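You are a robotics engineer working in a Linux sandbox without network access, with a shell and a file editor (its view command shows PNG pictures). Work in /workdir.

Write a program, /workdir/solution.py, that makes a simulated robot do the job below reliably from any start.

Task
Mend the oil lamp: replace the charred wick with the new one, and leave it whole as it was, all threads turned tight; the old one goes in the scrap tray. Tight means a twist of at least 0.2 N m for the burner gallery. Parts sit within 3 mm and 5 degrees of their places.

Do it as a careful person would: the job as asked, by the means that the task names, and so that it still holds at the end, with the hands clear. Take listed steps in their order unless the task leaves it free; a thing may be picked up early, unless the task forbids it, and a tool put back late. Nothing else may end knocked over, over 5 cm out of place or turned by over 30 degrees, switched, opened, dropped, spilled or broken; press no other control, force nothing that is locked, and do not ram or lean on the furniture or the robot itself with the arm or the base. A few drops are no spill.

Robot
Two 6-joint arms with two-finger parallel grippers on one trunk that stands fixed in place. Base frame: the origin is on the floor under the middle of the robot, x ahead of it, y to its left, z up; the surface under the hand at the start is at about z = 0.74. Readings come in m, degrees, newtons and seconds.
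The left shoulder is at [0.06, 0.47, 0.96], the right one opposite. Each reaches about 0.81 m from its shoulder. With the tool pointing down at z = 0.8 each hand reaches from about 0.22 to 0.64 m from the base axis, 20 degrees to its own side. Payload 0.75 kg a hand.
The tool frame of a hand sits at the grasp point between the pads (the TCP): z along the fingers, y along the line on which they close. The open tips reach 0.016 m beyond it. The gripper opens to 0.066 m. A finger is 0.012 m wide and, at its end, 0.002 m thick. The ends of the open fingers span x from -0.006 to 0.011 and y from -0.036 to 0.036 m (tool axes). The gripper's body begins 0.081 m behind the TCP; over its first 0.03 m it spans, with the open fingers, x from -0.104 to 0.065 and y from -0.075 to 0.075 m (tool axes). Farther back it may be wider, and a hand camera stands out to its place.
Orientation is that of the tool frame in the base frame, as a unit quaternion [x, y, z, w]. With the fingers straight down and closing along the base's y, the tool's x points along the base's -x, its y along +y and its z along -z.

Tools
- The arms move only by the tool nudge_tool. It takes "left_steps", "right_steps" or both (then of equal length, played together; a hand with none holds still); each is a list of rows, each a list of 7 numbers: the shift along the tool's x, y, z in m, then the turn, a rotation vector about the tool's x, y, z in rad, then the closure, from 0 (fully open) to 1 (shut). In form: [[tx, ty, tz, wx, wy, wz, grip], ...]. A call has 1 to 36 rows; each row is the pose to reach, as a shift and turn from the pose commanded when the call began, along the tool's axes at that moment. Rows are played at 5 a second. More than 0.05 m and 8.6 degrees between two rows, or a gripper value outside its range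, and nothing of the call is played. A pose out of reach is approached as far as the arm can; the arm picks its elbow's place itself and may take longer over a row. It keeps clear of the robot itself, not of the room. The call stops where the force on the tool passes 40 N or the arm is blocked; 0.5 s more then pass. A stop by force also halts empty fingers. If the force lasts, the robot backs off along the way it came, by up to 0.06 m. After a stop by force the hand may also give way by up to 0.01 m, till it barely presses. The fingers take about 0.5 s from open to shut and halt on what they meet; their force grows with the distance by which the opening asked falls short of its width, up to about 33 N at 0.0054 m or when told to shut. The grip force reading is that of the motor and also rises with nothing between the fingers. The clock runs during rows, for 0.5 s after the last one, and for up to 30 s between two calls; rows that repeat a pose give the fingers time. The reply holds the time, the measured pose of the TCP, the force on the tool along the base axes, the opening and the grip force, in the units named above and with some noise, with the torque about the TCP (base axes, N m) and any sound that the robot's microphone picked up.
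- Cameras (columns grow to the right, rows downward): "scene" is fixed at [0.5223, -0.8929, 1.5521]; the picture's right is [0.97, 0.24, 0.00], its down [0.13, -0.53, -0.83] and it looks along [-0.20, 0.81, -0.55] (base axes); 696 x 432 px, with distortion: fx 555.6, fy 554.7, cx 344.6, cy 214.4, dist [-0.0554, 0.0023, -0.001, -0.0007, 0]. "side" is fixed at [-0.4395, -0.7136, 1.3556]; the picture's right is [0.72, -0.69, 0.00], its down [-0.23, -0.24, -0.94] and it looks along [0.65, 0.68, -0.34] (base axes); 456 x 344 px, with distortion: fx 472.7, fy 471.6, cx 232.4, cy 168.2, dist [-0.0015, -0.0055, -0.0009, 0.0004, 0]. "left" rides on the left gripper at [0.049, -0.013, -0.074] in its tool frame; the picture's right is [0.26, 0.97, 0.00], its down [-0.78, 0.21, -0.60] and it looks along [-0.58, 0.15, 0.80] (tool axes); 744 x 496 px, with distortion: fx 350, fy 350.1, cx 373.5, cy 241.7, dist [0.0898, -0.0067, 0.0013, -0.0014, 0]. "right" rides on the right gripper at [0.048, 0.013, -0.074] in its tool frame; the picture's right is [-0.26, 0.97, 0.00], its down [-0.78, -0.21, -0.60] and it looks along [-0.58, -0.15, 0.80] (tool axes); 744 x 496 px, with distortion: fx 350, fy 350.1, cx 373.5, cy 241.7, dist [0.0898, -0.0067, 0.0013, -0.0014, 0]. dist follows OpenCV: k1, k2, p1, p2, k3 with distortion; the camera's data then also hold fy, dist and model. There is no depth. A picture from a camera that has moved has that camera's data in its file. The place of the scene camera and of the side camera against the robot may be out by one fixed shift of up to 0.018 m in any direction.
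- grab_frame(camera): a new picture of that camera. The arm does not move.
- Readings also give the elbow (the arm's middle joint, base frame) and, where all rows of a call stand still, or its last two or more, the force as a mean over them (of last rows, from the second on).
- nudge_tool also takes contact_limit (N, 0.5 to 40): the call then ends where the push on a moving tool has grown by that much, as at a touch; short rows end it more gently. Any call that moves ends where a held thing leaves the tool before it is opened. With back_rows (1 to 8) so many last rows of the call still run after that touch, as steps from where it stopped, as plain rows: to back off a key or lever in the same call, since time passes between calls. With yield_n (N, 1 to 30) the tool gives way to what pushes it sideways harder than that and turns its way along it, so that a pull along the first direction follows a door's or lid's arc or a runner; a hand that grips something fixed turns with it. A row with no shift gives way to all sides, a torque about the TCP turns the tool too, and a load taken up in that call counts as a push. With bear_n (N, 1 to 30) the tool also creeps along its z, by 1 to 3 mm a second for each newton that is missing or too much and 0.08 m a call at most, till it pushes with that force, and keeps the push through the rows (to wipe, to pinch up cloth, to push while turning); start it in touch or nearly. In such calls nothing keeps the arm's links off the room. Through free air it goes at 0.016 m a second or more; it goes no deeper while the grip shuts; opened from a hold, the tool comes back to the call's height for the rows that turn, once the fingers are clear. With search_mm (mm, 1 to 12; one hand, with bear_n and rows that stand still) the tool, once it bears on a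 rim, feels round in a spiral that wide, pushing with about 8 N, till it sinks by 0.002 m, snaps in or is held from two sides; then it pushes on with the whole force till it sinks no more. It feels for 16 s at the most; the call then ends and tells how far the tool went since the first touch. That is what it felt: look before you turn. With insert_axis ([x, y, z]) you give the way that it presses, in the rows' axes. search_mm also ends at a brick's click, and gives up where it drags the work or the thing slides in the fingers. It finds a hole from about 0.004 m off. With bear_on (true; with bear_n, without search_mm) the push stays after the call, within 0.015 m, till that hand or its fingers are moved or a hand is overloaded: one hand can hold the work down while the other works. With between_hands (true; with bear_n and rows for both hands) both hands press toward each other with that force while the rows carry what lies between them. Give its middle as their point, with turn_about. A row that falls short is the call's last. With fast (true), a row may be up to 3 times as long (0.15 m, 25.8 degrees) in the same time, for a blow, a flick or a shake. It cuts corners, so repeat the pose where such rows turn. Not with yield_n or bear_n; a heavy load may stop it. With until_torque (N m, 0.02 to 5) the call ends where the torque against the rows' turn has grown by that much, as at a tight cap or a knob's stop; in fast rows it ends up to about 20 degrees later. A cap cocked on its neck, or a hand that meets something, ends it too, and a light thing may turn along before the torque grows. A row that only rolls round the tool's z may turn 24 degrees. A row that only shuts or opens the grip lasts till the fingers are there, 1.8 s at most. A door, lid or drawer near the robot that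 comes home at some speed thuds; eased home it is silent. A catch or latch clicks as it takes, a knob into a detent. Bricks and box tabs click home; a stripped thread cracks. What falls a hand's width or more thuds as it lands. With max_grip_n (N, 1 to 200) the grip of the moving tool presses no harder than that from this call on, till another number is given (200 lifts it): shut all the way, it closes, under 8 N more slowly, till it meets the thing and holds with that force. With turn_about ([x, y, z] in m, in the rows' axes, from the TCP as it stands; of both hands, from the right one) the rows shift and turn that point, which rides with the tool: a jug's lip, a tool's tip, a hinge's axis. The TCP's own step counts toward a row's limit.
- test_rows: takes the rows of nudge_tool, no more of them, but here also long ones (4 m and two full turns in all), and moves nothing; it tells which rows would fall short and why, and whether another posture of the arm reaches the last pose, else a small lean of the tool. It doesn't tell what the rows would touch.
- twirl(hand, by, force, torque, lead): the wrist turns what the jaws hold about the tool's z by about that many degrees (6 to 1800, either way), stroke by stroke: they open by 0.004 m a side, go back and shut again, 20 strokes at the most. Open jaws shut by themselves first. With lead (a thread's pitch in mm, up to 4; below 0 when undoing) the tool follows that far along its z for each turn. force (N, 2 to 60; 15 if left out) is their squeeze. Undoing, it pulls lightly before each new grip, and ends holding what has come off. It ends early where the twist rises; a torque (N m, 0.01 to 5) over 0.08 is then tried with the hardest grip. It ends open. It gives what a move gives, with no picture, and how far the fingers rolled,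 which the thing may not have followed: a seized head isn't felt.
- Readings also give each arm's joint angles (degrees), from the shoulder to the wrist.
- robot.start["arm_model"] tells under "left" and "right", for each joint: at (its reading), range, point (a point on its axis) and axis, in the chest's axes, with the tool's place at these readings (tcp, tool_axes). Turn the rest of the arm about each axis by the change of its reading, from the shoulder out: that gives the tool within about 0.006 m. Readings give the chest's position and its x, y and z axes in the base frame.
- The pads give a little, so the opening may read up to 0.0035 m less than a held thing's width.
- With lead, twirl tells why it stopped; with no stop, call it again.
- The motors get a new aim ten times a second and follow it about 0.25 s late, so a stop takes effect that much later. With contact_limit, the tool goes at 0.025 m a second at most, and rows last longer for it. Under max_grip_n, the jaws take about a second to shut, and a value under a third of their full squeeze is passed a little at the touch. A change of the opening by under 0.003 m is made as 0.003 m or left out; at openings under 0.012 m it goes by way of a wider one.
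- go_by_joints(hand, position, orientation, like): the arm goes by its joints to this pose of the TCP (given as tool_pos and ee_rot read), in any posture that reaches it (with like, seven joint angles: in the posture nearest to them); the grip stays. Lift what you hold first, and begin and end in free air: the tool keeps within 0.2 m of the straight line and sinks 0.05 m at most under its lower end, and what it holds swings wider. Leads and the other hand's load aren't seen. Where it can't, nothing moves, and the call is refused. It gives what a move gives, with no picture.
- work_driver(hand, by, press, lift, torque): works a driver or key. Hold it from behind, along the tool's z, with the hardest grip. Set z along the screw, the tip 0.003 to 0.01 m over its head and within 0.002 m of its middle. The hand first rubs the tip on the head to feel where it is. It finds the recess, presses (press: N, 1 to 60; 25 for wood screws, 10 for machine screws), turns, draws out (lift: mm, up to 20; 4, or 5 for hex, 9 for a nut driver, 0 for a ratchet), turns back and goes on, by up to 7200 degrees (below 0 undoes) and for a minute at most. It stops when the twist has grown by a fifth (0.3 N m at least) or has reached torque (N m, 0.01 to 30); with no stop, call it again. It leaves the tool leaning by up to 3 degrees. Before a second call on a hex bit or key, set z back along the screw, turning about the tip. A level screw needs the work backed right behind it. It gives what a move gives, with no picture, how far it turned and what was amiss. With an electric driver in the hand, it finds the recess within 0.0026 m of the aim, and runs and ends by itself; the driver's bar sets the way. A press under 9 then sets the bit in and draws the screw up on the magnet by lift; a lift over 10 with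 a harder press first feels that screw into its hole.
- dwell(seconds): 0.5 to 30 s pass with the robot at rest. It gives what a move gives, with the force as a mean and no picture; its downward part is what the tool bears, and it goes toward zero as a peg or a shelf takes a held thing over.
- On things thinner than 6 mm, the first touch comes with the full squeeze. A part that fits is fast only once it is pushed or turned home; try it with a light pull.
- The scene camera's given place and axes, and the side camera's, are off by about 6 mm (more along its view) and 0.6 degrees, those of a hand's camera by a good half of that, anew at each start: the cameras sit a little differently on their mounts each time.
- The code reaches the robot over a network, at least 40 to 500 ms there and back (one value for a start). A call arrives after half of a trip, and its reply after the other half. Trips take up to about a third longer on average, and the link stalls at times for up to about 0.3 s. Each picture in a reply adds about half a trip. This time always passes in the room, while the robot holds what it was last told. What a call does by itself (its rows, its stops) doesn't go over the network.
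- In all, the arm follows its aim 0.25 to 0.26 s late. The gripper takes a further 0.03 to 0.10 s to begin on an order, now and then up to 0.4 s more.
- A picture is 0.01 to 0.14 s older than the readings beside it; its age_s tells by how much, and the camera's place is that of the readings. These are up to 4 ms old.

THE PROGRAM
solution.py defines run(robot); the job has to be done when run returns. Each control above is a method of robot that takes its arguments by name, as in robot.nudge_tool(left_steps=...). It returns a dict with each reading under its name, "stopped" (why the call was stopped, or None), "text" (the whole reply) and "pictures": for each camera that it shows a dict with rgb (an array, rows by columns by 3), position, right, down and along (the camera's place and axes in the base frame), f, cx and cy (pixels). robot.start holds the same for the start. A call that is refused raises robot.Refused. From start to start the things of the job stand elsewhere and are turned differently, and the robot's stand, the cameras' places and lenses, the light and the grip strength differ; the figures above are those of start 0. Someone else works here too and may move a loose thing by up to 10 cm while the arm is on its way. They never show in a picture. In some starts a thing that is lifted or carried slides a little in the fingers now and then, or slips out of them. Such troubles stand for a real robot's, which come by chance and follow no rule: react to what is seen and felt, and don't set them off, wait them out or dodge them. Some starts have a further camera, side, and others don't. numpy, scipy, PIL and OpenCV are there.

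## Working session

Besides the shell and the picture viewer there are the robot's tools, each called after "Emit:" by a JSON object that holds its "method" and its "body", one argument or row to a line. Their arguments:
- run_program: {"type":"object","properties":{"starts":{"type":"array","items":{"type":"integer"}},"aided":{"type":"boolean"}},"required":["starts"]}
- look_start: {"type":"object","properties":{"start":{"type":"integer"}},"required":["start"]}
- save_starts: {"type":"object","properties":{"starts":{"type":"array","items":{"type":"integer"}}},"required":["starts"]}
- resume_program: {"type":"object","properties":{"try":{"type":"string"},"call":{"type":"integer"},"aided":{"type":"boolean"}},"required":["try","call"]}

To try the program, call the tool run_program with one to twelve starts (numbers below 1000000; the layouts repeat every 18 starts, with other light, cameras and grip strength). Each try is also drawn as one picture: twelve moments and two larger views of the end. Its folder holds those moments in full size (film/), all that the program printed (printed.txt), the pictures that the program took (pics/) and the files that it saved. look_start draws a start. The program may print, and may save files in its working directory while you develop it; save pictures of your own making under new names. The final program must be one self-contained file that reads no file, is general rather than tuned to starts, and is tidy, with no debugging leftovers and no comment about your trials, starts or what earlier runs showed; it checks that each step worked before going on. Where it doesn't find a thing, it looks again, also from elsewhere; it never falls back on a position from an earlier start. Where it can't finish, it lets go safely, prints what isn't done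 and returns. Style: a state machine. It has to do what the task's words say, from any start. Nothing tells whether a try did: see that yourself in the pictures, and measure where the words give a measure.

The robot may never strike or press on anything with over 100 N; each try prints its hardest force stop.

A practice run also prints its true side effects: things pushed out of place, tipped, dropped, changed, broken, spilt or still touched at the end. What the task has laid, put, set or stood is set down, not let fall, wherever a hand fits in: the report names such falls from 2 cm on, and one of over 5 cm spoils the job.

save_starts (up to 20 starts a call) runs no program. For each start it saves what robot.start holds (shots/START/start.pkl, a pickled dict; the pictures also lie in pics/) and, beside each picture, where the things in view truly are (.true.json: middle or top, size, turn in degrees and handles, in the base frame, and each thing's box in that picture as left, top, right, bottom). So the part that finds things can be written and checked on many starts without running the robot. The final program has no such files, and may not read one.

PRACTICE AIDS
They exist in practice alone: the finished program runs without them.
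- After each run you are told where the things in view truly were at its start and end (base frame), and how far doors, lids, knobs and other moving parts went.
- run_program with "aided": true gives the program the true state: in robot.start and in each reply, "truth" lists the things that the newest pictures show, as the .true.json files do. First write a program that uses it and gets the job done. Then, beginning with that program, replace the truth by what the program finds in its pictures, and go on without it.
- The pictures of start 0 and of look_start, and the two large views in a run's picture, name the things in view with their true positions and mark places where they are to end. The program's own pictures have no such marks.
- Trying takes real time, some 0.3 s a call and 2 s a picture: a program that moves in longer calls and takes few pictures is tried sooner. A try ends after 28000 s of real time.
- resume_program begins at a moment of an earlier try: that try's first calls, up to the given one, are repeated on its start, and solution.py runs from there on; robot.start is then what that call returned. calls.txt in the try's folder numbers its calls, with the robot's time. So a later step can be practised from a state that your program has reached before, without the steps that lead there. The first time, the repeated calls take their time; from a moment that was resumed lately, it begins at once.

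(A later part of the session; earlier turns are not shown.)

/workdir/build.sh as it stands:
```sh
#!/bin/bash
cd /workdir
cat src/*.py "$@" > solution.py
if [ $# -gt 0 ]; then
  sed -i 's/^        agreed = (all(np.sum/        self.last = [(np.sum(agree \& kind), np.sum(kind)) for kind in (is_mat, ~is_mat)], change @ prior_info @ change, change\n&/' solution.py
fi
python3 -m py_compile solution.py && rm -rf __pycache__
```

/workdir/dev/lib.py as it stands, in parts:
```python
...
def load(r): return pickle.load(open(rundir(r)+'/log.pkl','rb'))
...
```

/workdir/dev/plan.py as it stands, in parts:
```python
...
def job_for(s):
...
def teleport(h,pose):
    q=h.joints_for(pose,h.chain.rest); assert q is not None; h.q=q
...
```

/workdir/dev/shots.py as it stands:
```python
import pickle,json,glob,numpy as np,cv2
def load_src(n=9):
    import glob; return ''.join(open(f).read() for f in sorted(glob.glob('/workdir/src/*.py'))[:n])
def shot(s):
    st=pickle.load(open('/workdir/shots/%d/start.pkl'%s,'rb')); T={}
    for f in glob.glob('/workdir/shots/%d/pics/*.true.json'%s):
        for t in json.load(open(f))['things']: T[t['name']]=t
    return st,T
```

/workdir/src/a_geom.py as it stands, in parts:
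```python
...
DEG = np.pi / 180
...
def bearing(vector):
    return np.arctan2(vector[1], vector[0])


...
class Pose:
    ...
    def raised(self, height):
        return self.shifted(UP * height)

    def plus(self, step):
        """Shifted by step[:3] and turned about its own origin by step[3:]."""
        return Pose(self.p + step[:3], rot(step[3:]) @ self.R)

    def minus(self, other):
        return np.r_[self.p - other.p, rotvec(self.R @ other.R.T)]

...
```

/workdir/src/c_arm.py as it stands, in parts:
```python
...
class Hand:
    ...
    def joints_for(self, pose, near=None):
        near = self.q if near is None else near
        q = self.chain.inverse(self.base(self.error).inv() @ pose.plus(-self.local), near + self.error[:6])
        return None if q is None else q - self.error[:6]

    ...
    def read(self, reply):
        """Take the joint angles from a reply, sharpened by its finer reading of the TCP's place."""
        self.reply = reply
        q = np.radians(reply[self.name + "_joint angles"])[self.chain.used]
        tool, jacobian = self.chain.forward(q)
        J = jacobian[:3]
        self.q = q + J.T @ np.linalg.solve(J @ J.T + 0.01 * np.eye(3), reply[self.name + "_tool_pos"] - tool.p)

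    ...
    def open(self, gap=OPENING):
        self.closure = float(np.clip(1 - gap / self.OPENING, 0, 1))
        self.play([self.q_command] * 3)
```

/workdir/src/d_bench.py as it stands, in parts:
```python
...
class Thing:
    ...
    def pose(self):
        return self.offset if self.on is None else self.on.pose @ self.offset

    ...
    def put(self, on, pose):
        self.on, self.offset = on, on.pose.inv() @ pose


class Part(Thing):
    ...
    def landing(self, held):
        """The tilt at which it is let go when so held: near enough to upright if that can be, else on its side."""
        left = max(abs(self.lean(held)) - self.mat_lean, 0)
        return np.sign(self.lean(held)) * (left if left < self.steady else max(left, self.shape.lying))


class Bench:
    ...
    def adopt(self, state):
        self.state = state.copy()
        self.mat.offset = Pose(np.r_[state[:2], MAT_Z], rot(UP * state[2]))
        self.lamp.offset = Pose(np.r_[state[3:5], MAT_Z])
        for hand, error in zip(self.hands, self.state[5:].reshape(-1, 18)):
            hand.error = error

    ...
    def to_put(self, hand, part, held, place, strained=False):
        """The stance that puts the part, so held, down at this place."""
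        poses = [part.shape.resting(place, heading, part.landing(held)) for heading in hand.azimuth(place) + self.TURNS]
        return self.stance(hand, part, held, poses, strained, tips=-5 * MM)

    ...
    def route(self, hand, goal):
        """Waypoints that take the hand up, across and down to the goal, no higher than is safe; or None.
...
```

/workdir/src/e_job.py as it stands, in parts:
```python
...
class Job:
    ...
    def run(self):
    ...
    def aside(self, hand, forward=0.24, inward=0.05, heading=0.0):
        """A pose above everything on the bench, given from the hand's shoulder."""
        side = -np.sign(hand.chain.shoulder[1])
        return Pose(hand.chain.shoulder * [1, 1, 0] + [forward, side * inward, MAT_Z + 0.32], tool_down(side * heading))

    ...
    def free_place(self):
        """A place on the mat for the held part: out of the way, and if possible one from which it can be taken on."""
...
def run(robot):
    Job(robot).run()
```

```bash
cd /workdir; ./build.sh; wc -l solution.py; cat dev/hook.py; cat dev/x6.py; cat dev/sub.py
```

```text
1882 solution.py


# ---- dev only
import pickle as _pk, time as _tm, traceback as _tb
np.set_printoptions(precision=2, suppress=True, linewidth=200, floatmode='fixed')
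RESUME=None; SNAPS=[]; SPY=None; JOB=None; TAG=['']
class Spy:
    def __init__(s,r):
        s.r=r; s.start=r.start; s.Refused=r.Refused; s.n=0; s.t=0; s.log=[]; s.truth={}; s.fresh=set(); s.old=[]
        if RESUME:
            import glob,json,os
            d='/workdir/runs/'+RESUME[0]; _,log,st=_pk.load(open(d+'/log.pkl','rb'))
            def pic(b): j=json.load(open(b+'.json')); j['rgb']=cv2.imread(b+'.png')[...,::-1].copy(); return j
            s.start=dict(st,pictures={k:pic(d+'/pics/000_'+k) for k in ('left','right','scene','side') if os.path.exists(d+'/pics/000_'+k+'.png')})
            fs=sorted((f for f in glob.glob(d+'/pics/*.png') if not os.path.basename(f).startswith('000')),key=lambda f:int(os.path.basename(f).split('_')[0]))
            for k,kw,rep in log[:RESUME[1]]:
                s.old.append((k,kw,dict(rep,pictures={kw['camera']:pic(fs.pop(0)[:-4])}) if k=='grab_frame' else rep))
        s.note(s.start)
    def note(s,rep):
        if rep.get('pictures'): s.fresh=set()
        for t in rep.get('truth',[]): s.truth[t['name']]=t; s.fresh.add(t['name'])
        s.t=rep.get('time',s.t)
    def __getattr__(s,k):
        def f(**kw):
            if s.n<len(s.old):
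                assert s.old[s.n][0]==k,(s.n,k); rep=s.old[s.n][2]
                for a in kw:
                    if a.endswith('steps') and (np.shape(kw[a])!=np.shape(s.old[s.n][1][a]) or abs(np.array(kw[a])-s.old[s.n][1][a]).max()>3e-4): P('REPLAY DIFFERS')
            else: rep=getattr(s.r,k)(**kw)
            s.n+=1; s.note(rep); s.log.append((k,kw,{a:b for a,b in rep.items() if a!='pictures'}))
            extra=[l for l in rep['text'].split('\n') if not l.startswith(('time','left','right','chest','taken'))]
            if extra or rep['stopped']: P('[%s]'%k,rep['stopped'],extra)
            return rep
        return f
LOG=open('log.txt','w')
def P(*a): print('%3d %5.0f'%(SPY.n,SPY.t),*a,file=LOG,flush=True)
def wrap(cls,name,after):
    f=getattr(cls,name)
    def g(self,*a,**k):
        r=f(self,*a,**k); after(self,r,*a,**k); return r
    setattr(cls,name,g)
def state_wrap(name):
    f=getattr(Job,name)
    def g(self):
        TAG[0]=name+' '+(self.part.name if self.part and name!='choose' else ''); P('==',TAG[0],self.hand.name,'lean %.0f'%(self.lean/DEG),'->',self.goal and self.goal.name)
        try: return f(self)
        except Exception as e:
            P('!!',repr(e))
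            if SPY.truth:
                SPY.grab_frame(camera='scene'); P('  WHERE',[(k,*(np.array(t['centre'])*1e3).round().astype(int).tolist(),t.get('tilt')) for k,t in SPY.truth.items() if k in SPY.fresh and 'centre' in t and k not in('leaflet','parts board')])
            raise
    setattr(Job,name,g)
for _s in State: state_wrap(_s.name.lower())
def _cal(b,ok,hand,pics,rough=False,prior=None):
    c,su,s=b.last; pic=pics[-1]; L=SPY.truth.get('oil lamp')
    P('   cal','ok ' if ok else 'BAD','mat %d/%d lamp %d/%d'%(*c[0],*c[1]),'sur %.0f'%su,'dlamp',s[3:5]*1e3,'local',s[-6:-3]*1e3,'lamp-mat',b.mat.pose.inv().apply(b.lamp.pose.p)[:2]*1e3,'n',len(pics),'err',hand.error[:6]/DEG if len(pics)>1 else '')
    SNAPS.append(dict(n=SPY.n,tag=TAG[0],hand=hand.name,gain=hand.gain,pose=(pic.pose.p,pic.pose.R),tool=(pic.tool.p,pic.tool.R),gap=pic.gap,ok=ok,
      things={t.name:(t.pose.p,t.pose.R,t.on and t.on.name) for t in b.known()+[b.mat]},truth={k:SPY.truth[k] for k in SPY.fresh}))
wrap(Bench,'calibrate',_cal)
TN={'chimney':'lamp chimney','lamp':'oil lamp'}
def true_foot(name):
    t=SPY.truth.get(TN.get(name,name))
    return None if t is None or TN.get(name,name) not in SPY.fresh else np.r_[t['centre'][:2],t['foot_top_z'][0]]
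QUIET=[0,0]
_loc=Bench.locate
def _locate(b,part,pic):
    QUIET[:]=1,0
    try: r=_loc(b,part,pic)
    finally: QUIET[0]=0
    t=SPY.truth.get(TN.get(part.name,part.name))
    P('   locate',part.name,'best q %.2f'%QUIET[1],r and ('mid %s tilt %.0f'%(r.apply(UP*part.shape.height/2)*1e3,r.tilt/DEG)),t and 'true %s %s'%(np.array(t['centre'])*1e3,t['tilt']))
    return r
Bench.locate=_locate
def _fit(b,r,part,pic,guess,slack,tilt):
    if QUIET[0]: QUIET[1]=max(QUIET[1],r[1]); return
    pose,q=r; tf=true_foot(part.name); L=SPY.truth.get('oil lamp'); extra=''
    if tf is not None and L: extra='err %s tilt %s'%((pose.p-b.lamp.pose.p-tf+np.r_[L['centre'][:2],MAT_Z])*1e3,SPY.truth[TN.get(part.name,part.name)]['tilt'])
    rel=pic.tool.inv()@pose
    P('   fit',part.name,'q %.2f'%q,'d',(pose.p-guess.p)*1e3,'axis',pose.R[:2,2]/DEG,'rel lamp',(pose.p-b.lamp.pose.p)*1e3,('in tool %s'%(rel.p*1e3)) if part.on in b.hands else '',extra)
wrap(Bench,'fit',_fit)
def _follow(h,r,poses,push=0.0,**k):
    e=h.pose.minus(poses[-1]); P('      go z %.1f'%((h.pose.p[2]-MAT_Z)*1e3),'off',(e[:3]@rot(UP*h.azimuth(h.pose.p)))*1e3,'%.2f'%(np.linalg.norm(e[3:5])/DEG),'W',h.wrench,'gap %.1f'%(h.gap*1e3),'push' if push else '')
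wrap(Hand,'follow',_follow)
wrap(Hand,'twist',lambda h,r,a,**k:P('      twist %.0f roll %.1f'%(a/DEG,h.roll/DEG),'z %.1f'%((h.pose.p[2]-MAT_Z)*1e3),'W',h.wrench,'gap %.1f'%(h.gap*1e3),k or '',r))
wrap(Hand,'shut',lambda h,r:P('      shut gap %.1f'%(h.gap*1e3),'grip',h.reply[h.name+'_finger_force'],'W',h.wrench))
wrap(Hand,'lower',lambda h,r,g,s:P('     lower ->',r))
wrap(Bench,'spot',lambda b,r,t,p:P('   spot',t.name,r,r and t.pose.p*1e3))
def _look(b,r,hand):
    if SPY.truth: P('       truth',[(k.split()[-1],*(np.array(SPY.truth[k]['centre'])*1e3).round().astype(int).tolist(),int(SPY.truth[k]['yaw'])) for k in ('oil lamp','burner gallery') if k in SPY.fresh])
wrap(Bench,'look',_look)
def run(robot):
    global SPY,JOB
    SPY=Spy(robot)
    try: JOB=Job(SPY); JOB.run()
    except Exception: P(_tb.format_exc()); raise
    finally: _pk.dump((SNAPS,SPY.log,{k:v for k,v in robot.start.items() if k!='pictures'}),open('log.pkl','wb')); print('calls',SPY.n,'time',SPY.t,'cpu %.0f'%_tm.process_time())

def _wit(b,r,pic,h):
    tube=b.tube.pose; facing=bearing(tube.inv().apply(pic.pose.p))+np.linspace(-0.6,0.6,9)
    v=[np.median(sample(pic.rgb,pic.project(tube.apply(swept(s,facing))))) for s in ([17*MM,15*MM],[-15.3*MM,h])]
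    t=SPY.truth.get('charred wick'); P('   wick_in_tube',r,'ratio %.2f'%(v[1]/v[0]),'true wick z',t and t['foot_top_z'])
wrap(Bench,'wick_in_tube',_wit)

# ---- dev only: let the held part fall on the way, as a slip-out would
DROP=dict(rng=None,plan=None,carry=-1,at=None,seen=set())
DROP_P=globals().get('DROP_P') or {}
def _th(j,r):
    D=DROP; key=(j.part.name,j.origin is j.bench.lamp)
    if D['rng'] is None: D['rng']=np.random.default_rng(int(abs(SPY.start['left_tool_pos'][0]*1e4)+abs(SPY.start['right_tool_pos'][1]*1e5))+DROP_SEED); D['n']=0
    rng=D['rng']
    if key not in D['seen']:
        D['seen'].add(key); D['plan']=None
        if rng.random()<DROP_P.get(key,0.3) and D['n']<3: D['plan']=(rng.uniform(0.025,0.07),rng.uniform(0.02,0.1) if rng.random()<0.4 else 0)
    D['at']=j.hand.chain.forward(j.hand.q_command)[0].p
wrap(Job,'take_hold',_th)
_play=Hand.play
def _dropping(h,cmds,**k):
    D=DROP
    if D['plan'] and h.closure==1 and JOB.bench.load(h) and TAG[0].split()[0] in('lift','insert','set_down'):
        up,far=D['plan']; ps=[h.chain.forward(q)[0] for q in cmds]
        hit=[i for i,p in enumerate(ps) if (apart(p.p,D['at'])>far if far else p.p[2]-D['at'][2]>up or apart(p.p,D['at'])>0.02)]
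        if hit:
            i=hit[0]; D['plan']=None; D['n']+=1; rng=D['rng']
            if i: _play(h,cmds[:i])
            free=JOB.bench.clearance([h.pose],h.gap,JOB.part)>0.002
            g=ps[i].turned_about(ps[i].p,ahead(rng.random()*6.28)*rng.uniform(0,7 if free else 2)*DEG); q=h.chain.inverse(g,cmds[i])
            if q is None: g,q=ps[i],cmds[i]
            s=h.command.inv()@g
            n=int(max(np.linalg.norm(s.p)/0.04,np.linalg.norm(rotvec(s.R))/0.13))+1
            row=lambda c,f=1:[*map(float,s.p*f),*map(float,rotvec(s.R)*f),float(c)]; c=max(0,1-(h.gap+0.005)/0.066)
            h.read(SPY.nudge_tool(**{h.name+'_steps':[row(1,(a+1)/n) for a in range(n)]+[row(c)]*3+[[*row(c)[:6],c]]}))
            h.command,h.q_command=g,q; lift=h.chain.inverse(g.raised(0.03),q); h.closure=c
            if lift is not None: _play(h,[(q+lift)/2,lift])
            h.closure=1.0; _play(h,[h.q_command]*4); SPY.dwell(seconds=2); P('DROPPED',JOB.part.name,'foot at',(JOB.part.pose.p-JOB.bench.lamp.pose.p)*1e3)
            print('DROPPED',JOB.part.name,'call',SPY.n)
            h.reply=dict(h.reply,stopped='the held thing left the tool'); return False
    return _play(h,cmds,**k)
Hand.play=_dropping
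A,B,C,D,E=['/workdir/src/'+f for f in ('a_geom.py','b_vision.py','c_arm.py','d_bench.py','e_job.py')]; H='/workdir/dev/hook.py'
def sub(p,a,b):
    s=open(p).read(); assert s.count(a)==1,(p,a,s.count(a)); open(p,'w').write(s.replace(a,b))
```

Emit:
{"method": "run_program", "body": {
  "starts": [52,53]
}}

```text
start 52: the program ran to its end; ended at 701 s after 401 calls; force stops 0; side effects: none; picture: runs/029_start52/film.png
truly, at the start (base frame, m): new wick middle [0.34, -0.051, 0.772], turned 127.0 degrees; wick tube middle [0.41, 0.075, 0.862], turned -90.0 degrees; flame spreader middle [0.41, 0.075, 0.882], turned -90.0 degrees; lamp chimney middle [0.41, 0.075, 0.926], turned -90.0 degrees; burner gallery middle [0.41, 0.075, 0.856], turned -90.0 degrees; charred wick middle [0.41, 0.075, 0.864], turned -90.0 degrees; lamp scrap top [0.443, -0.128, 0.756], turned 97.0 degrees; oil lamp middle [0.41, 0.075, 0.816], turned -90.0 degrees; parts board middle [0.37, 0.075, 0.746], turned -90.0 degrees; scrap tray middle [0.443, -0.128, 0.761], turned 97.0 degrees; leaflet middle [0.643, 0.063, 0.873], turned -88.0 degrees
truly, at the end (base frame, m): new wick middle [0.408, 0.077, 0.864], turned -109.0 degrees; wick tube middle [0.409, 0.077, 0.862], turned -87.0 degrees; flame spreader middle [0.408, 0.076, 0.882], turned -90.0 degrees; lamp chimney middle [0.408, 0.077, 0.926], turned -93.0 degrees; burner gallery middle [0.408, 0.076, 0.856], turned 34.0 degrees; charred wick middle [0.446, -0.127, 0.776], turned -115.0 degrees; lamp scrap top [0.443, -0.128, 0.756], turned 97.0 degrees

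start 53: the program ran to its end; ended at 709 s after 404 calls; force stops 0; side effects: none; picture: runs/029_start53/film.png
truly, at the start (base frame, m): new wick middle [0.391, 0.026, 0.772], turned 16.0 degrees; wick tube middle [0.41, 0.175, 0.862], turned -90.0 degrees; flame spreader middle [0.41, 0.175, 0.882], turned -90.0 degrees; lamp chimney middle [0.41, 0.175, 0.926], turned -90.0 degrees; burner gallery middle [0.41, 0.175, 0.856], turned -90.0 degrees; charred wick middle [0.41, 0.175, 0.864], turned -90.0 degrees; lamp scrap top [0.44, -0.075, 0.756], turned -90.0 degrees; scrap tray middle [0.44, -0.075, 0.761], turned -90.0 degrees; oil lamp middle [0.41, 0.175, 0.816], turned -90.0 degrees; parts board middle [0.37, 0.175, 0.746], turned -90.0 degrees
truly, at the end (base frame, m): new wick middle [0.407, 0.178, 0.864], turned 29.0 degrees; wick tube middle [0.406, 0.179, 0.862], turned -90.0 degrees; flame spreader middle [0.407, 0.178, 0.882], turned -90.0 degrees; lamp chimney middle [0.406, 0.178, 0.926], turned -89.0 degrees; burner gallery middle [0.407, 0.178, 0.856], turned 39.0 degrees; charred wick middle [0.441, -0.074, 0.776], turned -103.0 degrees; lamp scrap top [0.44, -0.075, 0.756], turned -90.0 degrees; oil lamp middle [0.407, 0.178, 0.816], turned -89.0 degrees; parts board middle [0.37, 0.175, 0.746], turned -90.0 degrees
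```

View /workdir/runs/029_start52/film.png

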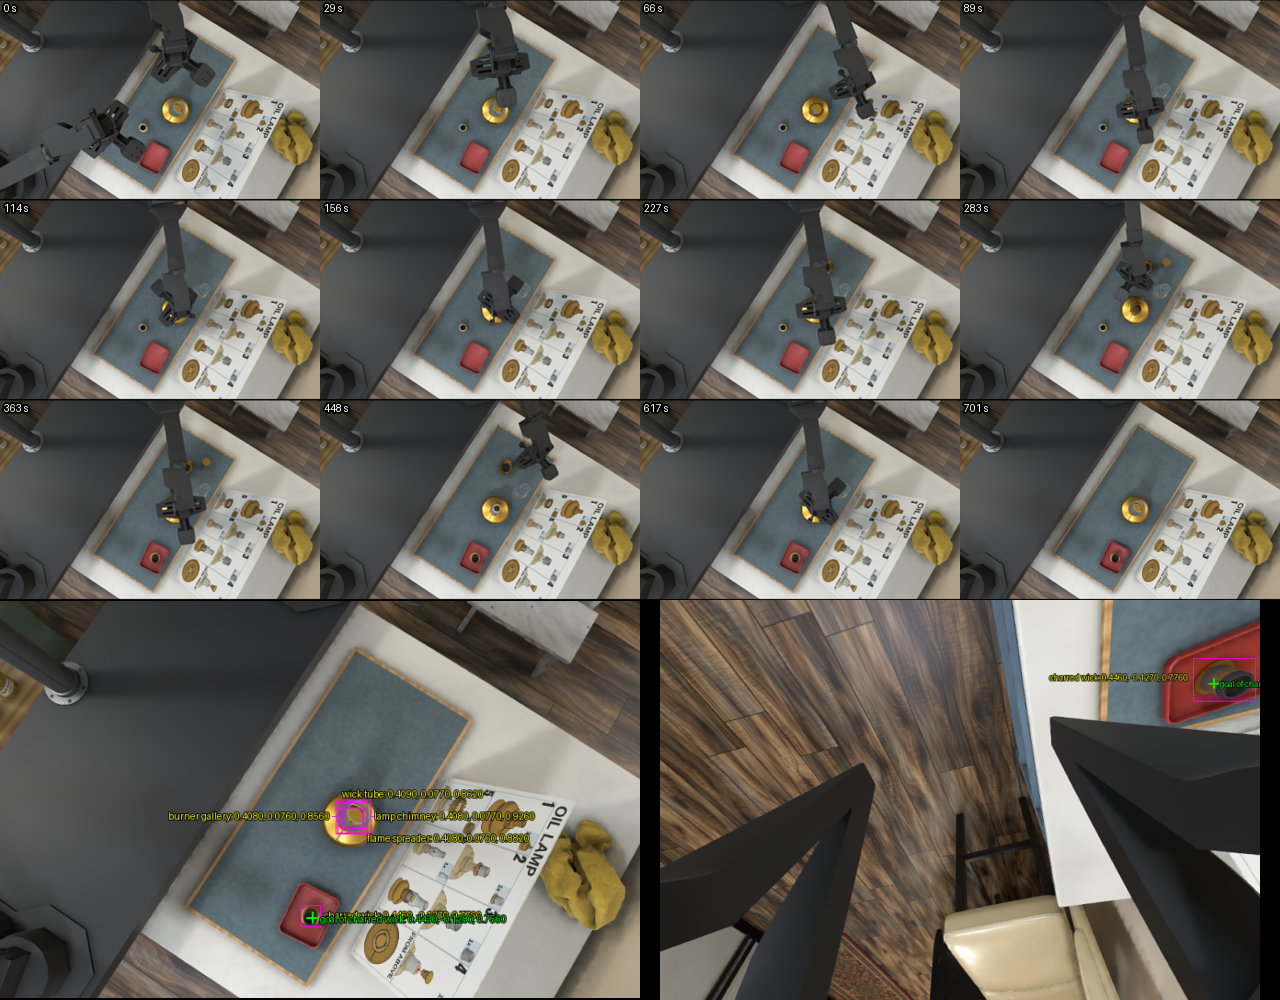

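```bash
cd /workdir; ls runs/029_start52 runs/029_start52/film; cat runs/029_start5?/printed.txt; cat dev/lg; cat dev/rec.py
```

```text
runs/029_start52:
calls.txt
film
film.png
pics
printed.txt
solution.py

runs/029_start52/film:
00_0s.png
01_29s.png
02_66s.png
03_89s.png
04_114s.png
05_156s.png
06_227s.png
07_283s.png
08_363s.png
09_448s.png
10_617s.png
11_701s.png
#!/bin/bash
# lg RUN [from to] : compact log
f=$(ls -d /workdir/runs/$1* | head -1)/log.txt
grep -v truth $f | awk -v a=${2:-0} -v b=${3:-99999} '($1+0>=a && $1+0<=b) || $1 !~ /^[0-9]+$/' | sed 's/  */ /g; s/\[ /[/g' | cut -c1-${W:-170}
"""rec.py RUNPREFIX [n]: what followed each trouble, compactly"""
import sys,glob,os,re
N=int(sys.argv[2]) if len(sys.argv)>2 else 14
for d in sorted(glob.glob('/workdir/runs/%s*'%sys.argv[1]),key=lambda s:int(s.split('start')[-1])):
    L=[re.sub(r' +',' ',l).replace('[ ','[').strip() for l in open(d+'/log.txt')]; left=0; print('#',os.path.basename(d)); out=[]; name=''
    for i,l in enumerate(L):
        w=l.split()
        if ' == ' in l and w[3]!='choose': name=' '.join(w[4:w.index('lean')-1])
        if ' !! ' in l: left=N; out.append('\n%s !! %s'%(w[0],l.split('!! ')[1][9:70]))
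        elif left>0:
            if 'WHERE' in l:
                m=re.search(r"\('(lamp )?%s', (.*?)\)"%name,l); out.append('true(%s)'%(m and m[2]))
            elif ' locate ' in l: out.append('loc%s'%re.sub(r'\.\d\d(?=[ \]])(?<!q 0\.\d\d)','',l.split('best q')[1].split(' true')[0]).replace('None','-')); left-=0.5
            elif ' == ' in l and w[3] not in('choose','recover'): out.append('|%s %s %s%s'%(w[3],name.split()[-1][:4] if name else '',w[w.index('lean')-1][0],w[w.index('lean')+1])); left-=2
            elif ' fit ' in l and ' fit ' not in L[i+1]:
                j=i
                while ' fit ' in L[j-1]: j-=1
                out.append('q%.2f'%max(float(re.search(r' q (\S+)',x)[1]) for x in L[j:i+1]))
            elif 'shut gap' in l: out.append('gap'+w[4])
    print(*out)
```

```bash
cd /workdir; grep -n "!!\|==" runs/028_start44/log.txt | tail -32 | cut -c1-150; tail -60 runs/028_start44/log.txt | grep -v truth | cut -c1-170 | head -50
```

```text
164:117   258 == recover flame spreader left lean 0 -> mat
167:121   265 == search flame spreader left lean 0 -> mat
173:123   269 == choose  left lean 0 -> mat
174:123   269 == grasp wick tube left lean 0 -> mat
186:132   287 == loosen wick tube left lean 0 -> mat
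194:135   290 == lift wick tube left lean 0 -> mat
203:139   296 == set_down wick tube left lean 0 -> mat
205:144   306 !! Trouble('the left arm was stopped: the held thing left the tool')
207:145   306 == recover wick tube left lean 0 -> mat
210:149   313 == search wick tube left lean 0 -> mat
225:155   339 == choose  left lean 0 -> mat
226:155   339 == grasp wick tube left lean 135 -> mat
244:170   366 == lift wick tube left lean 135 -> mat
250:172   368 == set_down wick tube left lean 135 -> mat
266:183   390 == choose  left lean 135 -> mat
267:183   390 == grasp wick tube left lean -75 -> mat
280:194   417 == lift wick tube left lean -75 -> mat
286:196   418 == set_down wick tube left lean -75 -> mat
287:196   418 !! Trouble("a pose is out of the left arm's reach")
289:197   418 == recover wick tube left lean -75 -> mat
291:198   422 == set_down wick tube left lean -75 -> mat
292:198   422 !! Trouble("a pose is out of the left arm's reach")
294:199   422 == recover wick tube left lean -75 -> mat
296:200   425 == set_down wick tube left lean -75 -> mat
297:200   425 !! Trouble("a pose is out of the left arm's reach")
299:201   425 == recover wick tube left lean -75 -> mat
301:202   428 == set_down wick tube left lean -75 -> mat
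302:202   428 !! Trouble("a pose is out of the left arm's reach")
304:203   428 == finish wick tube left lean -75 -> mat
305:203   428 == recover wick tube left lean -75 -> mat
307:204   431 == set_down wick tube left lean -75 -> mat
308:204   431 !! Trouble("a pose is out of the left arm's reach")
172   368 == set_down wick tube left lean 135 -> mat
173   376       go z 53.0 off [-1.65  0.82 -1.02] 0.10 W [ 1.12  0.34  1.25 -0.05  0.02 -0.05] gap 39.6 
174   376    cal ok  mat 46/71 lamp 93/119 sur 3 dlamp [-0.22  0.74] local [-0.06  0.04  0.19] lamp-mat [39.54  1.14] n 1 err 
174   376    fit wick tube q 0.69 d [-0.04 -0.18  0.01] axis [ 21.31 -52.61] rel lamp [-33.38 266.31  45.10] in tool [ 5.80 -0.12  5.53] err [-4.38 13.31 29.10] tilt 98
174   376    fit wick tube q 0.69 d [-0.05 -0.18  0.01] axis [ 21.33 -52.61] rel lamp [-33.38 266.31  45.09] in tool [ 5.80 -0.13  5.53] err [-4.38 13.31 29.09] tilt 98
175   379       go z 33.9 off [ 0.55  0.64 -0.07] 0.27 W [-2.63 -0.27  1.94 -0.11  0.04 -0.08] gap 39.6 
176   381       go z 31.9 off [0.21 0.72 0.33] 0.03 W [-2.88 -0.91  2.04 -0.03  0.01 -0.03] gap 39.6 
177   382       go z 28.8 off [-0.64  0.53 -0.52] 0.14 W [ 1.36  0.68  1.74 -0.07 -0.01 -0.07] gap 39.6 
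178   384       go z 27.7 off [0.03 0.88 0.74] 0.12 W [-7.82  0.34 11.52 -0.01  0.13  0.03] gap 39.6 
178   384      lower -> True
179   385       go z 27.9 off [0.07 0.01 0.18] 0.02 W [-1.80 -0.10  4.20  0.01  0.09  0.06] gap 39.6 
181   389       go z 71.4 off [-0.21  0.01  0.77] 0.08 W [-1.10 -0.54 -2.99  0.08 -0.02  0.07] gap 53.6 
183   390    cal ok  mat 61/105 lamp 119/151 sur 1 dlamp [-0.18 -0.19] local [ 0.03 -0.06 -0.13] lamp-mat [39.31  0.91] n 1 err 
183   390    fit wick tube q 0.56 d [ 1.77 -0.73  1.03] axis [ 21.10 -52.69] rel lamp [-29.33 266.94  20.81]  err [-4.33 12.94 29.81] tilt 98
183   390 == choose  left lean 135 -> mat
183   390 == grasp wick tube left lean -75 -> mat
185   401       go z 70.7 off [-0.23 -0.42 -0.87] 0.42 W [ 1.24 -0.63  1.44  0.04  0.07  0.02] gap 65.6 
186   401    cal ok  mat 70/70 lamp 0/0 sur 5 dlamp [-0.11 -0.02] local [0.17 0.30 0.07] lamp-mat [39.29  0.83] n 1 err 
186   401    fit wick tube q 0.63 d [-1.34  2.00 -1.71] axis [ 20.32 -53.06] rel lamp [-30.88 268.99  19.10]  err [-5.88 14.99 28.10] tilt 98
188   405       go z 69.0 off [ 0.19 -0.76 -0.90] 0.20 W [ 4.14 -1.77 -1.79  0.02  0.11  0.02] gap 51.6 
189   407       go z 55.0 off [-0.92 -0.95  0.32] 0.31 W [ 0.96 -0.92  1.90  0.02  0.11  0.03] gap 51.6 
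190   409       go z 39.5 off [-2.10 -0.83 -0.79] 0.49 W [ 0.71 -0.28  1.17  0.05  0.11  0.05] gap 51.6 
191   411       go z 25.4 off [ 0.01 -0.85 -0.59] 0.21 W [-0.60  0.10  1.54  0.00  0.04  0.02] gap 51.6 
191   411      lower -> False
192   413       go z 24.5 off [-1.07 -0.13 -0.88] 0.06 W [ 2.94 -1.23 -0.64  0.01  0.07 -0.01] gap 51.6 
193   414       go z 24.3 off [-0.97  0.10 -0.66] 0.07 W [-2.26  0.36  0.61 -0.06 -0.04 -0.02] gap 51.6 
194   417       shut gap 33.2 grip 32.9 W [-2.10  0.76  1.34  0.00  0.12  0.02]
194   417 == lift wick tube left lean -75 -> mat
195   418       go z 39.7 off [ 0.45 -0.49  0.26] 0.20 W [-1.14  0.71 -2.97 -0.02 -0.08 -0.05] gap 33.2 
196   418    cal ok  mat 21/22 lamp 0/0 sur 1 dlamp [-0.01  0.02] local [ 0.07  0.00 -0.15] lamp-mat [39.29  0.85] n 1 err 
196   418    fit wick tube q 0.82 d [ 0.14 -0.11  0.21] axis [ 20.70 -53.08] rel lamp [-31.93 267.50  34.38] in tool [-15.09  -0.09  11.75] err [-5.93 14.50 28.38] tilt 9
196   418    fit wick tube q 0.81 d [ 0.16 -0.10  0.18] axis [ 20.65 -53.10] rel lamp [-31.91 267.50  34.35] in tool [-15.08  -0.11  11.78] err [-5.91 14.50 28.35] tilt 9
196   418 == set_down wick tube left lean -75 -> mat
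196   418 !! Trouble("a pose is out of the left arm's reach")
197   418   WHERE [('new wick', 360, 25, 772, 0), ('wick tube', 384, 428, 786, 96), ('flame spreader', 351, 260, 768, 0), ('lamp chimney', 458, 294, 822, 0), ('burner gal
197   418 == recover wick tube left lean -75 -> mat
198   422       go z 69.6 off [ 1.14 -0.53  0.05] 0.22 W [-0.77  0.53 -3.02 -0.07 -0.09 -0.04] gap 33.2 
198   422 == set_down wick tube left lean -75 -> mat
198   422 !! Trouble("a pose is out of the left arm's reach")
199   422   WHERE [('new wick', 360, 25, 772, 0), ('wick tube', 384, 428, 816, 96), ('flame spreader', 351, 260, 768, 0), ('lamp chimney', 458, 294, 822, 0), ('burner gal
199   422 == recover wick tube left lean -75 -> mat
200   425       go z 99.9 off [0.17 0.03 0.30] 0.19 W [-0.85  0.18 -3.01 -0.03 -0.08 -0.05] gap 33.2 
200   425 == set_down wick tube left lean -75 -> mat
200   425 !! Trouble("a pose is out of the left arm's reach")
201   425   WHERE [('new wick', 360, 25, 772, 0), ('wick tube', 384, 427, 846, 96), ('flame spreader', 351, 260, 768, 0), ('lamp chimney', 458, 294, 822, 0), ('burner gal
201   425 == recover wick tube left lean -75 -> mat
202   428       go z 130.3 off [-0.19  0.13  0.36] 0.08 W [-0.77  0.32 -3.21 -0.05 -0.13 -0.04] gap 33.2 
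202   428 == set_down wick tube left lean -75 -> mat
202   428 !! Trouble("a pose is out of the left arm's reach")
203   428   WHERE [('new wick', 360, 25, 772, 0), ('wick tube', 384, 428, 877, 96), ('flame spreader', 351, 260, 768, 0), ('lamp chimney', 458, 294, 822, 0), ('burner gal
```

```bash
cd /workdir; cat dev/fuzz.py; cat dev/views.py; cat dev/lib.py
```

```text
exec(open('/workdir/dev/plan.py').read())
mode=sys.argv[1]; 
for seed in eval(sys.argv[2]):
    rng=np.random.default_rng(seed); s=int(rng.integers(18)); j,b=job_for(s); out=[]; t=time.time(); teleport(j.hands[1],j.aside(j.hands[1]))
    at=int(rng.integers(4,10)) if mode=='move' else int(rng.integers(0,10)); what=''
    try:
        for k in range(26):
            if k==at and mode=='move':
                th=[b.tray,b.new_wick,b.tube,b.spreader,b.gallery,b.chimney][k-4]
                for _ in range(200):
                    p=th.pose.p+ahead(rng.random()*6.28)*rng.uniform(.06,.1)
                    if on_mat(b.mat.pose,p,th.bulk[0,0]) and all(apart(p,o.pose.p)>o.bulk[0,0]+th.bulk[0,0]+.01 for o in b.known([th])): break
                th.put(b.mat,Pose(p)); what='%s->%s'%(th.name,((p-b.lamp.pose.p)[:2]*1e3).round())
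            if not step(j,out): break
            if k==at and mode=='drop':
                th=j.part; a=th.pose.p; c=b.lamp.pose.p if k<4 or k==4 else {5:b.mat.pose.p+[0,-.08,0]}.get(k,b.lamp.pose.p+[0,.15,0])
                if th is b.gallery: j.tight=False
                tilt=rng.choice([0,th.shape.lying,th.shape.lying,np.pi]) if th is not b.chimney else rng.choice([0,th.shape.lying,th.shape.lying,th.shape.lying])
                if th is b.gallery: tilt=rng.choice([0,np.pi])
                for _ in range(300):
                    u=rng.random(); p=np.r_[(a*u+c*(1-u))[:2]+rng.normal(size=2)*.06,MAT_Z]; pose=th.shape.resting(p,rng.random()*6.28,tilt)
                    pts=pose.apply(th.hull)
                    if on_mat(b.mat.pose,p,0) and all(apart(pts,o.pose.p).min()>o.bulk[0,0] and apart(p,o.pose.p)>o.bulk[0,0] for o in b.known([th])): break
                th.put(b.mat,pose); what='%s->%s tilt %.0f hd %.0f'%(th.name,((p-b.lamp.pose.p)[:2]*1e3).round(),tilt/DEG,pose.heading/DEG); out.append('DROP')
        else: out.append('!!LOOP')
    except Trouble as e: out.append('!!'+str(e))
    print(seed,'L%d'%s,what,'|',*[o.split('[')[0] for o in out[at:]],'%.0f'%(time.time()-t),flush=True)
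exec(open('/workdir/dev/lib.py').read())
TN={'chimney':'lamp chimney'}
def views(prefixes=('024','025')):
    for pre in prefixes:
        for d in sorted(glob.glob('/workdir/runs/%s*'%pre)):
            r=os.path.basename(d); S,log,st=load(r); last={}
            for s in S:
                last.update(s['truth'])
                if s['tag'].startswith('view '): n=s['tag'][5:]; yield r,s,n,last[TN.get(n,n)],dict(last)
class FakeHand: pass
def bench_for(s):
    b=Bench([]); 
    for t in [b.mat,b.lamp,b.tray]+b.parts:
        t.on=t.offset=None
    for t in [b.mat,b.lamp,b.tray]+b.parts:
        if t.name in s['things']:
            p,R,on=s['things'][t.name]; t.offset=Pose(p,R)
            if on in('lamp','mat','scrap tray'): t.put({'lamp':b.lamp,'mat':b.mat,'scrap tray':b.tray}[on],Pose(p,R))
    return b
def true_centre(s,t,L): return np.array(t['centre'])+s['things']['lamp'][0]-np.r_[L['oil lamp']['centre'][:2],MAT_Z]
"""offline helpers"""
import pickle,json,glob,numpy as np,cv2,os,sys,time
exec(''.join(open(f).read() for f in sorted(glob.glob('/workdir/src/*.py'))))
np.set_printoptions(precision=2,suppress=True,linewidth=200,floatmode='fixed',sign=' ')
def rundir(r): return sorted(glob.glob('/workdir/runs/%s*'%r))[0]
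def pic_data(r,n,cam=None):
    d=rundir(r); calls=[int(l.split()[0]) for l in open(d+'/calls.txt') if 'grab_frame' in l]
    fs=sorted((f for f in glob.glob(d+'/pics/*.png') if not os.path.basename(f).startswith('000')),key=lambda f:int(os.path.basename(f).split('_')[0]))
    b=fs[calls.index(n)][:-4]; d=json.load(open(b+'.json')); d['rgb']=cv2.imread(b+'.png')[...,::-1].copy(); return d
def load(r): return pickle.load(open(rundir(r)+'/log.pkl','rb'))
def snap_pic(r,s):
    p=Picture(pic_data(r,s['n'],s['hand']),s['gain']); p.pose=Pose(*s['pose']); p.tool=Pose(*s['tool']); p.mask_fingers(p.tool.inv()@p.pose,s['gap']); return p
def sheet(T,cols=5,name='m'):
    while len(T)%cols: T.append(T[0]*0)
    cv2.imwrite('/workdir/pics/%s.jpg'%name,np.vstack([np.hstack(T[i:i+cols]) for i in range(0,len(T),cols)])[...,::-1],[1,90])
none=lambda p,e:np.zeros(len(p),bool)
def tile(p,pts,tag,size=320,dots=True,pad=12):
    uv=p.project(pts); uv=uv[p.inside(uv)]; c=(uv.min(0)+uv.max(0))/2; half=int(np.ptp(uv,axis=0).max()/2+pad); k=size/2/half
    M=np.array([[-k,0,size/2+k*c[0]],[0,-k,size/2+k*c[1]]]); im=cv2.warpAffine((255*np.clip(p.rgb/255,0,1)**0.8).astype(np.uint8),M,(size,size),flags=cv2.INTER_CUBIC)
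    if dots:
        for u,v in uv@M[:,:2].T+M[:,2]: cv2.circle(im,(int(u*16),int(v*16)),12,(255,0,255),-1,cv2.LINE_AA,4)
    cv2.putText(im,tag,(3,14),0,0.5,(255,255,0)); return im
def plot(series,title='',w=560,h=340,xl=None,yl=None):
    """series: list of (x,y,rgb)"""
    im=np.full((h,w,3),255,np.uint8); X=np.concatenate([np.ravel(s[0]) for s in series]); Y=np.concatenate([np.ravel(s[1]) for s in series])
    xl=xl or (X.min(),X.max()+1e-9); yl=yl or (Y.min(),Y.max()+1e-9)
    fx=lambda x:int(40+(x-xl[0])/(xl[1]-xl[0])*(w-50)); fy=lambda y:int(h-20-(y-yl[0])/(yl[1]-yl[0])*(h-40))
    def ticks(a,b):
        s=10**np.floor(np.log10((b-a)/4)); s*=next(m for m in (1,2,5,10) if (b-a)/s/m<=8); return np.arange(np.ceil(a/s),np.floor(b/s)+1)*s
    for t in ticks(*xl): cv2.line(im,(fx(t),20),(fx(t),h-20),(220,)*3); cv2.putText(im,'%g'%round(t,4),(fx(t)-12,h-5),0,0.4,(0,0,0))
    for t in ticks(*yl): cv2.line(im,(40,fy(t)),(w-10,fy(t)),(220,)*3); cv2.putText(im,'%g'%round(t,4),(2,fy(t)+4),0,0.4,(0,0,0))
    for x,y,c in series:
        for a,b in zip(np.ravel(x),np.ravel(y)): cv2.circle(im,(fx(a),fy(b)),2,c,-1)
    cv2.putText(im,title,(44,14),0,0.5,(0,0,0)); return im
```

```bash
cd /workdir; cat dev/plan.py; cat > /tmp/t44.py <<'EOF'
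exec(open('/workdir/dev/lib.py').read())
S,log,st=load('028_start44')
for i in (183,185,191,195,198): 
    print(i,log[i-1][2]['left_joint angles'],log[i-1][2]['left_tool_pos'])
EOF
python3 /tmp/t44.py
```

```text
exec(open('/workdir/dev/lib.py').read()); exec(open('/workdir/dev/shots.py').read())
class Fake:
    Refused=KeyError
    def __init__(s,st): s.start=st
_H={}
def job_for(s):
    import copy
    if s not in _H:
        st,T=shot(s); j=Job(Fake(st)); _H[s]=(j,T)
    j,T=_H[s]; j=copy.deepcopy(j); b=j.bench
    L=T['oil lamp']['centre']; B=T['parts board']['centre']
    b.adopt(np.r_[B[:2],0,L[:2],b.state[5:]])
    b.tray.put(b.mat,Pose(np.r_[T['scrap tray']['centre'][:2],MAT_Z])); b.new_wick.put(b.mat,Pose(np.r_[T['new wick']['centre'][:2],MAT_Z]))
    return j,b
def teleport(h,pose):
    q=h.joints_for(pose,h.chain.rest); assert q is not None; h.q=q
def step(j,out):
    """one planned pick and place, without the robot"""
    b=j.bench
    j.use=lambda h:(h is not j.hand and teleport(j.hand,j.aside(j.hand)),setattr(j,'hand',h))
    st=j.choose()
    if st is State.FINISH: return False
    if st is State.PUSH:
        j.pushes+=1; h,start,stp=j.way_to_push(j.part); j.use(h); h.reply=dict(h.reply,**{h.name+'_finger_gap':0.066})
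        if b.route(h,j.above(start)) is None: raise Trouble('no route to push')
        teleport(h,j.above(start)); j.part.put(b.mat,j.part.pose.shifted(0.8*stp)); out.append('PUSH%s%d'%(h.name[0],np.linalg.norm(stp)*1e3)); return True
    h,p=j.hand,j.part
    g=b.to_take(h,p,p.pose,j.lean); st=g is None; g=g or b.to_take(h,p,p.pose,j.lean,True)
    h.reply=dict(h.reply,**{h.name+'_finger_gap':0.066})
    w=b.route(h,j.above(g))
    if w is None: raise Trouble('no route to take '+p.name)
    teleport(h,g); rise=b.rise(p,p.pose.p) if p.on is b.lamp else 0.015
    p.on,p.offset=h,p.held(j.lean); teleport(h,g.raised(rise)); h.reply[h.name+'_finger_gap']=p.width
    place=j.free_place() if j.goal is b.mat else j.end_of(p)[1]
    t=b.to_put(h,p,p.offset,place); st|=t is None; t=t or b.to_put(h,p,p.offset,place,True)
    w2=b.route(h,t.raised(b.rise(p,place) if j.goal is b.lamp else 0.025))
    if w2 is None: raise Trouble('no route to put '+p.name)
    teleport(h,t); lying=abs(p.landing(p.offset))>p.steady
    p.put(j.goal,p.pose if lying else Pose(place)); teleport(h,j.above(t))
    if p is b.gallery: j.tight=j.goal is b.lamp
    out.append('%s:%s%d%s%s'%(p.name.split()[-1][:2],h.name[0],round(j.lean/DEG),'!'*st,'v'*((len(w)>3)+(len(w2)>3)))+(str(((place-b.lamp.pose.p)[:2]*1e3).round().astype(int).tolist()).replace(' ','') if j.goal is b.mat else ''))
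    return TrueTraceback (most recent call last):
  File "/tmp/t44.py", line 4, in <module>
    print(i,log[i-1][2]['left_joint angles'],log[i-1][2]['left_tool_pos'])
            ~~~~~~~~~~~^^^^^^^^^^^^^^^^^^^^^
KeyError: 'left_joint angles'
```

```bash
cd /workdir; cat >> dev/plan.py <<'EOF'
def job_at(run,n):
    """a Job in the state of the last snapshot up to call n of a run (errors zero)"""
    S,log,st=load(run); s=[s for s in S if s['n']<=n][-1]
    j,b=job_for(int(run.split('start')[1])%18); T=s['things']
    b.adopt(np.r_[T['mat'][0][:2],bearing(T['mat'][1][:,0]),T['lamp'][0][:2],b.state[5:]])
    j.hand=h=j.hands[s['hand']=='right']; teleport(j.hands[1],j.aside(j.hands[1]))
    rep=[l[2] for l in log[:n] if h.name+'_joint angles' in l[2]][-1]; h.read(rep); teleport(h,Pose(*s['tool']))
    h.reply=dict(rep); 
    for t in [b.tray]+b.parts:
        if t.name in T:
            p,R,on=T[t.name]; on={'lamp':b.lamp,'mat':b.mat,'scrap tray':b.tray,'left':j.hands[0],'right':j.hands[1],None:None}[on]
            if on: t.put(on,Pose(p,R))
            else: t.on,t.offset=None,Pose(p,R)
    return j,b,h,rep
EOF
cat > /tmp/t44.py <<'EOF'
exec(open('/workdir/dev/plan.py').read())
j,b,h,rep=job_at('028_start44',196)
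print(rep['left_joint angles'],h.q/DEG)
j.part=j.due=b.tube; j.goal=b.mat
place=j.free_place(); print(place-b.lamp.pose.p, b.tube.landing(b.tube.offset)/DEG)
t=b.to_put(h,b.tube,b.tube.offset,place); print(t.p,t.heading/DEG,h.pose.heading/DEG)
w=b.route(h,t.raised(0.025))
q=h.q; a=h.pose
for g in w:
    print('leg',g.p,g.heading/DEG)
    for s in np.linspace(0,1,11)[1:]:
        q2=h.joints_for(a.plus(g.minus(a)*s),q); print(q2 is not None and q2/DEG)
        if q2 is not None: q=q2
    a=g
EOF
python3 /tmp/t44.py
```

```text
[19.3, 23.3, 0.0, 118.4, 157.9, -58.4, -33.5] [ 18.96  23.33 118.34 -20.68  54.84 144.86]
[ 0.00  0.24  0.00] -29.93348277646744
[ 0.40  0.42  0.78] 65.11242836431555 -248.52561935388923
leg [ 0.37  0.42  0.79] -248.52561935388923
[ 18.96  23.33 118.34 -20.68  54.84 144.86]
[ 18.96  23.33 118.34 -20.68  54.84 144.86]
[ 18.96  23.33 118.34 -20.68  54.84 144.86]
[ 18.96  23.33 118.34 -20.68  54.84 144.86]
[ 18.96  23.33 118.34 -20.68  54.84 144.86]
[ 18.96  23.33 118.34 -20.68  54.84 144.86]
[ 18.96  23.33 118.34 -20.68  54.84 144.86]
[ 18.96  23.33 118.34 -20.68  54.84 144.86]
[ 18.96  23.33 118.34 -20.68  54.84 144.86]
[ 18.96  23.33 118.34 -20.68  54.84 144.86]
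leg [ 0.40  0.42  0.81] 65.11242836431555
[ 15.90  21.22 119.71 -15.39  50.77 133.77]
[ 12.54  19.78 120.54  -8.66  47.84 121.19]
[  8.99  19.09 120.76  -0.79  46.38 107.48]
[   5.40   19.19  120.38    7.50   46.63   93.40]
[   1.91   20.06  119.36   15.35   48.57   79.88]
[ -1.35  21.68 117.74  22.10  51.99  67.63]
[ -4.26  23.95 115.53  27.50  56.55  56.96]
[ -6.74  26.79 112.78  31.62  61.92  47.83]
[ -8.77  30.09 109.53  34.68  67.84  40.05]
[-10.32  33.76 105.83  36.95  74.12  33.36]
leg [ 0.40  0.42  0.81] 65.11242836431555
[-10.32  33.76 105.83  36.95  74.12  33.36]
[-10.32  33.76 105.83  36.95  74.12  33.36]
[-10.32  33.76 105.83  36.95  74.12  33.36]
[-10.32  33.76 105.83  36.95  74.12  33.36]
[-10.32  33.76 105.83  36.95  74.12  33.36]
[-10.32  33.76 105.83  36.95  74.12  33.36]
[-10.32  33.76 105.83  36.95  74.12  33.36]
[-10.32  33.76 105.83  36.95  74.12  33.36]
[-10.32  33.76 105.83  36.95  74.12  33.36]
[-10.32  33.76 105.83  36.95  74.12  33.36]
```

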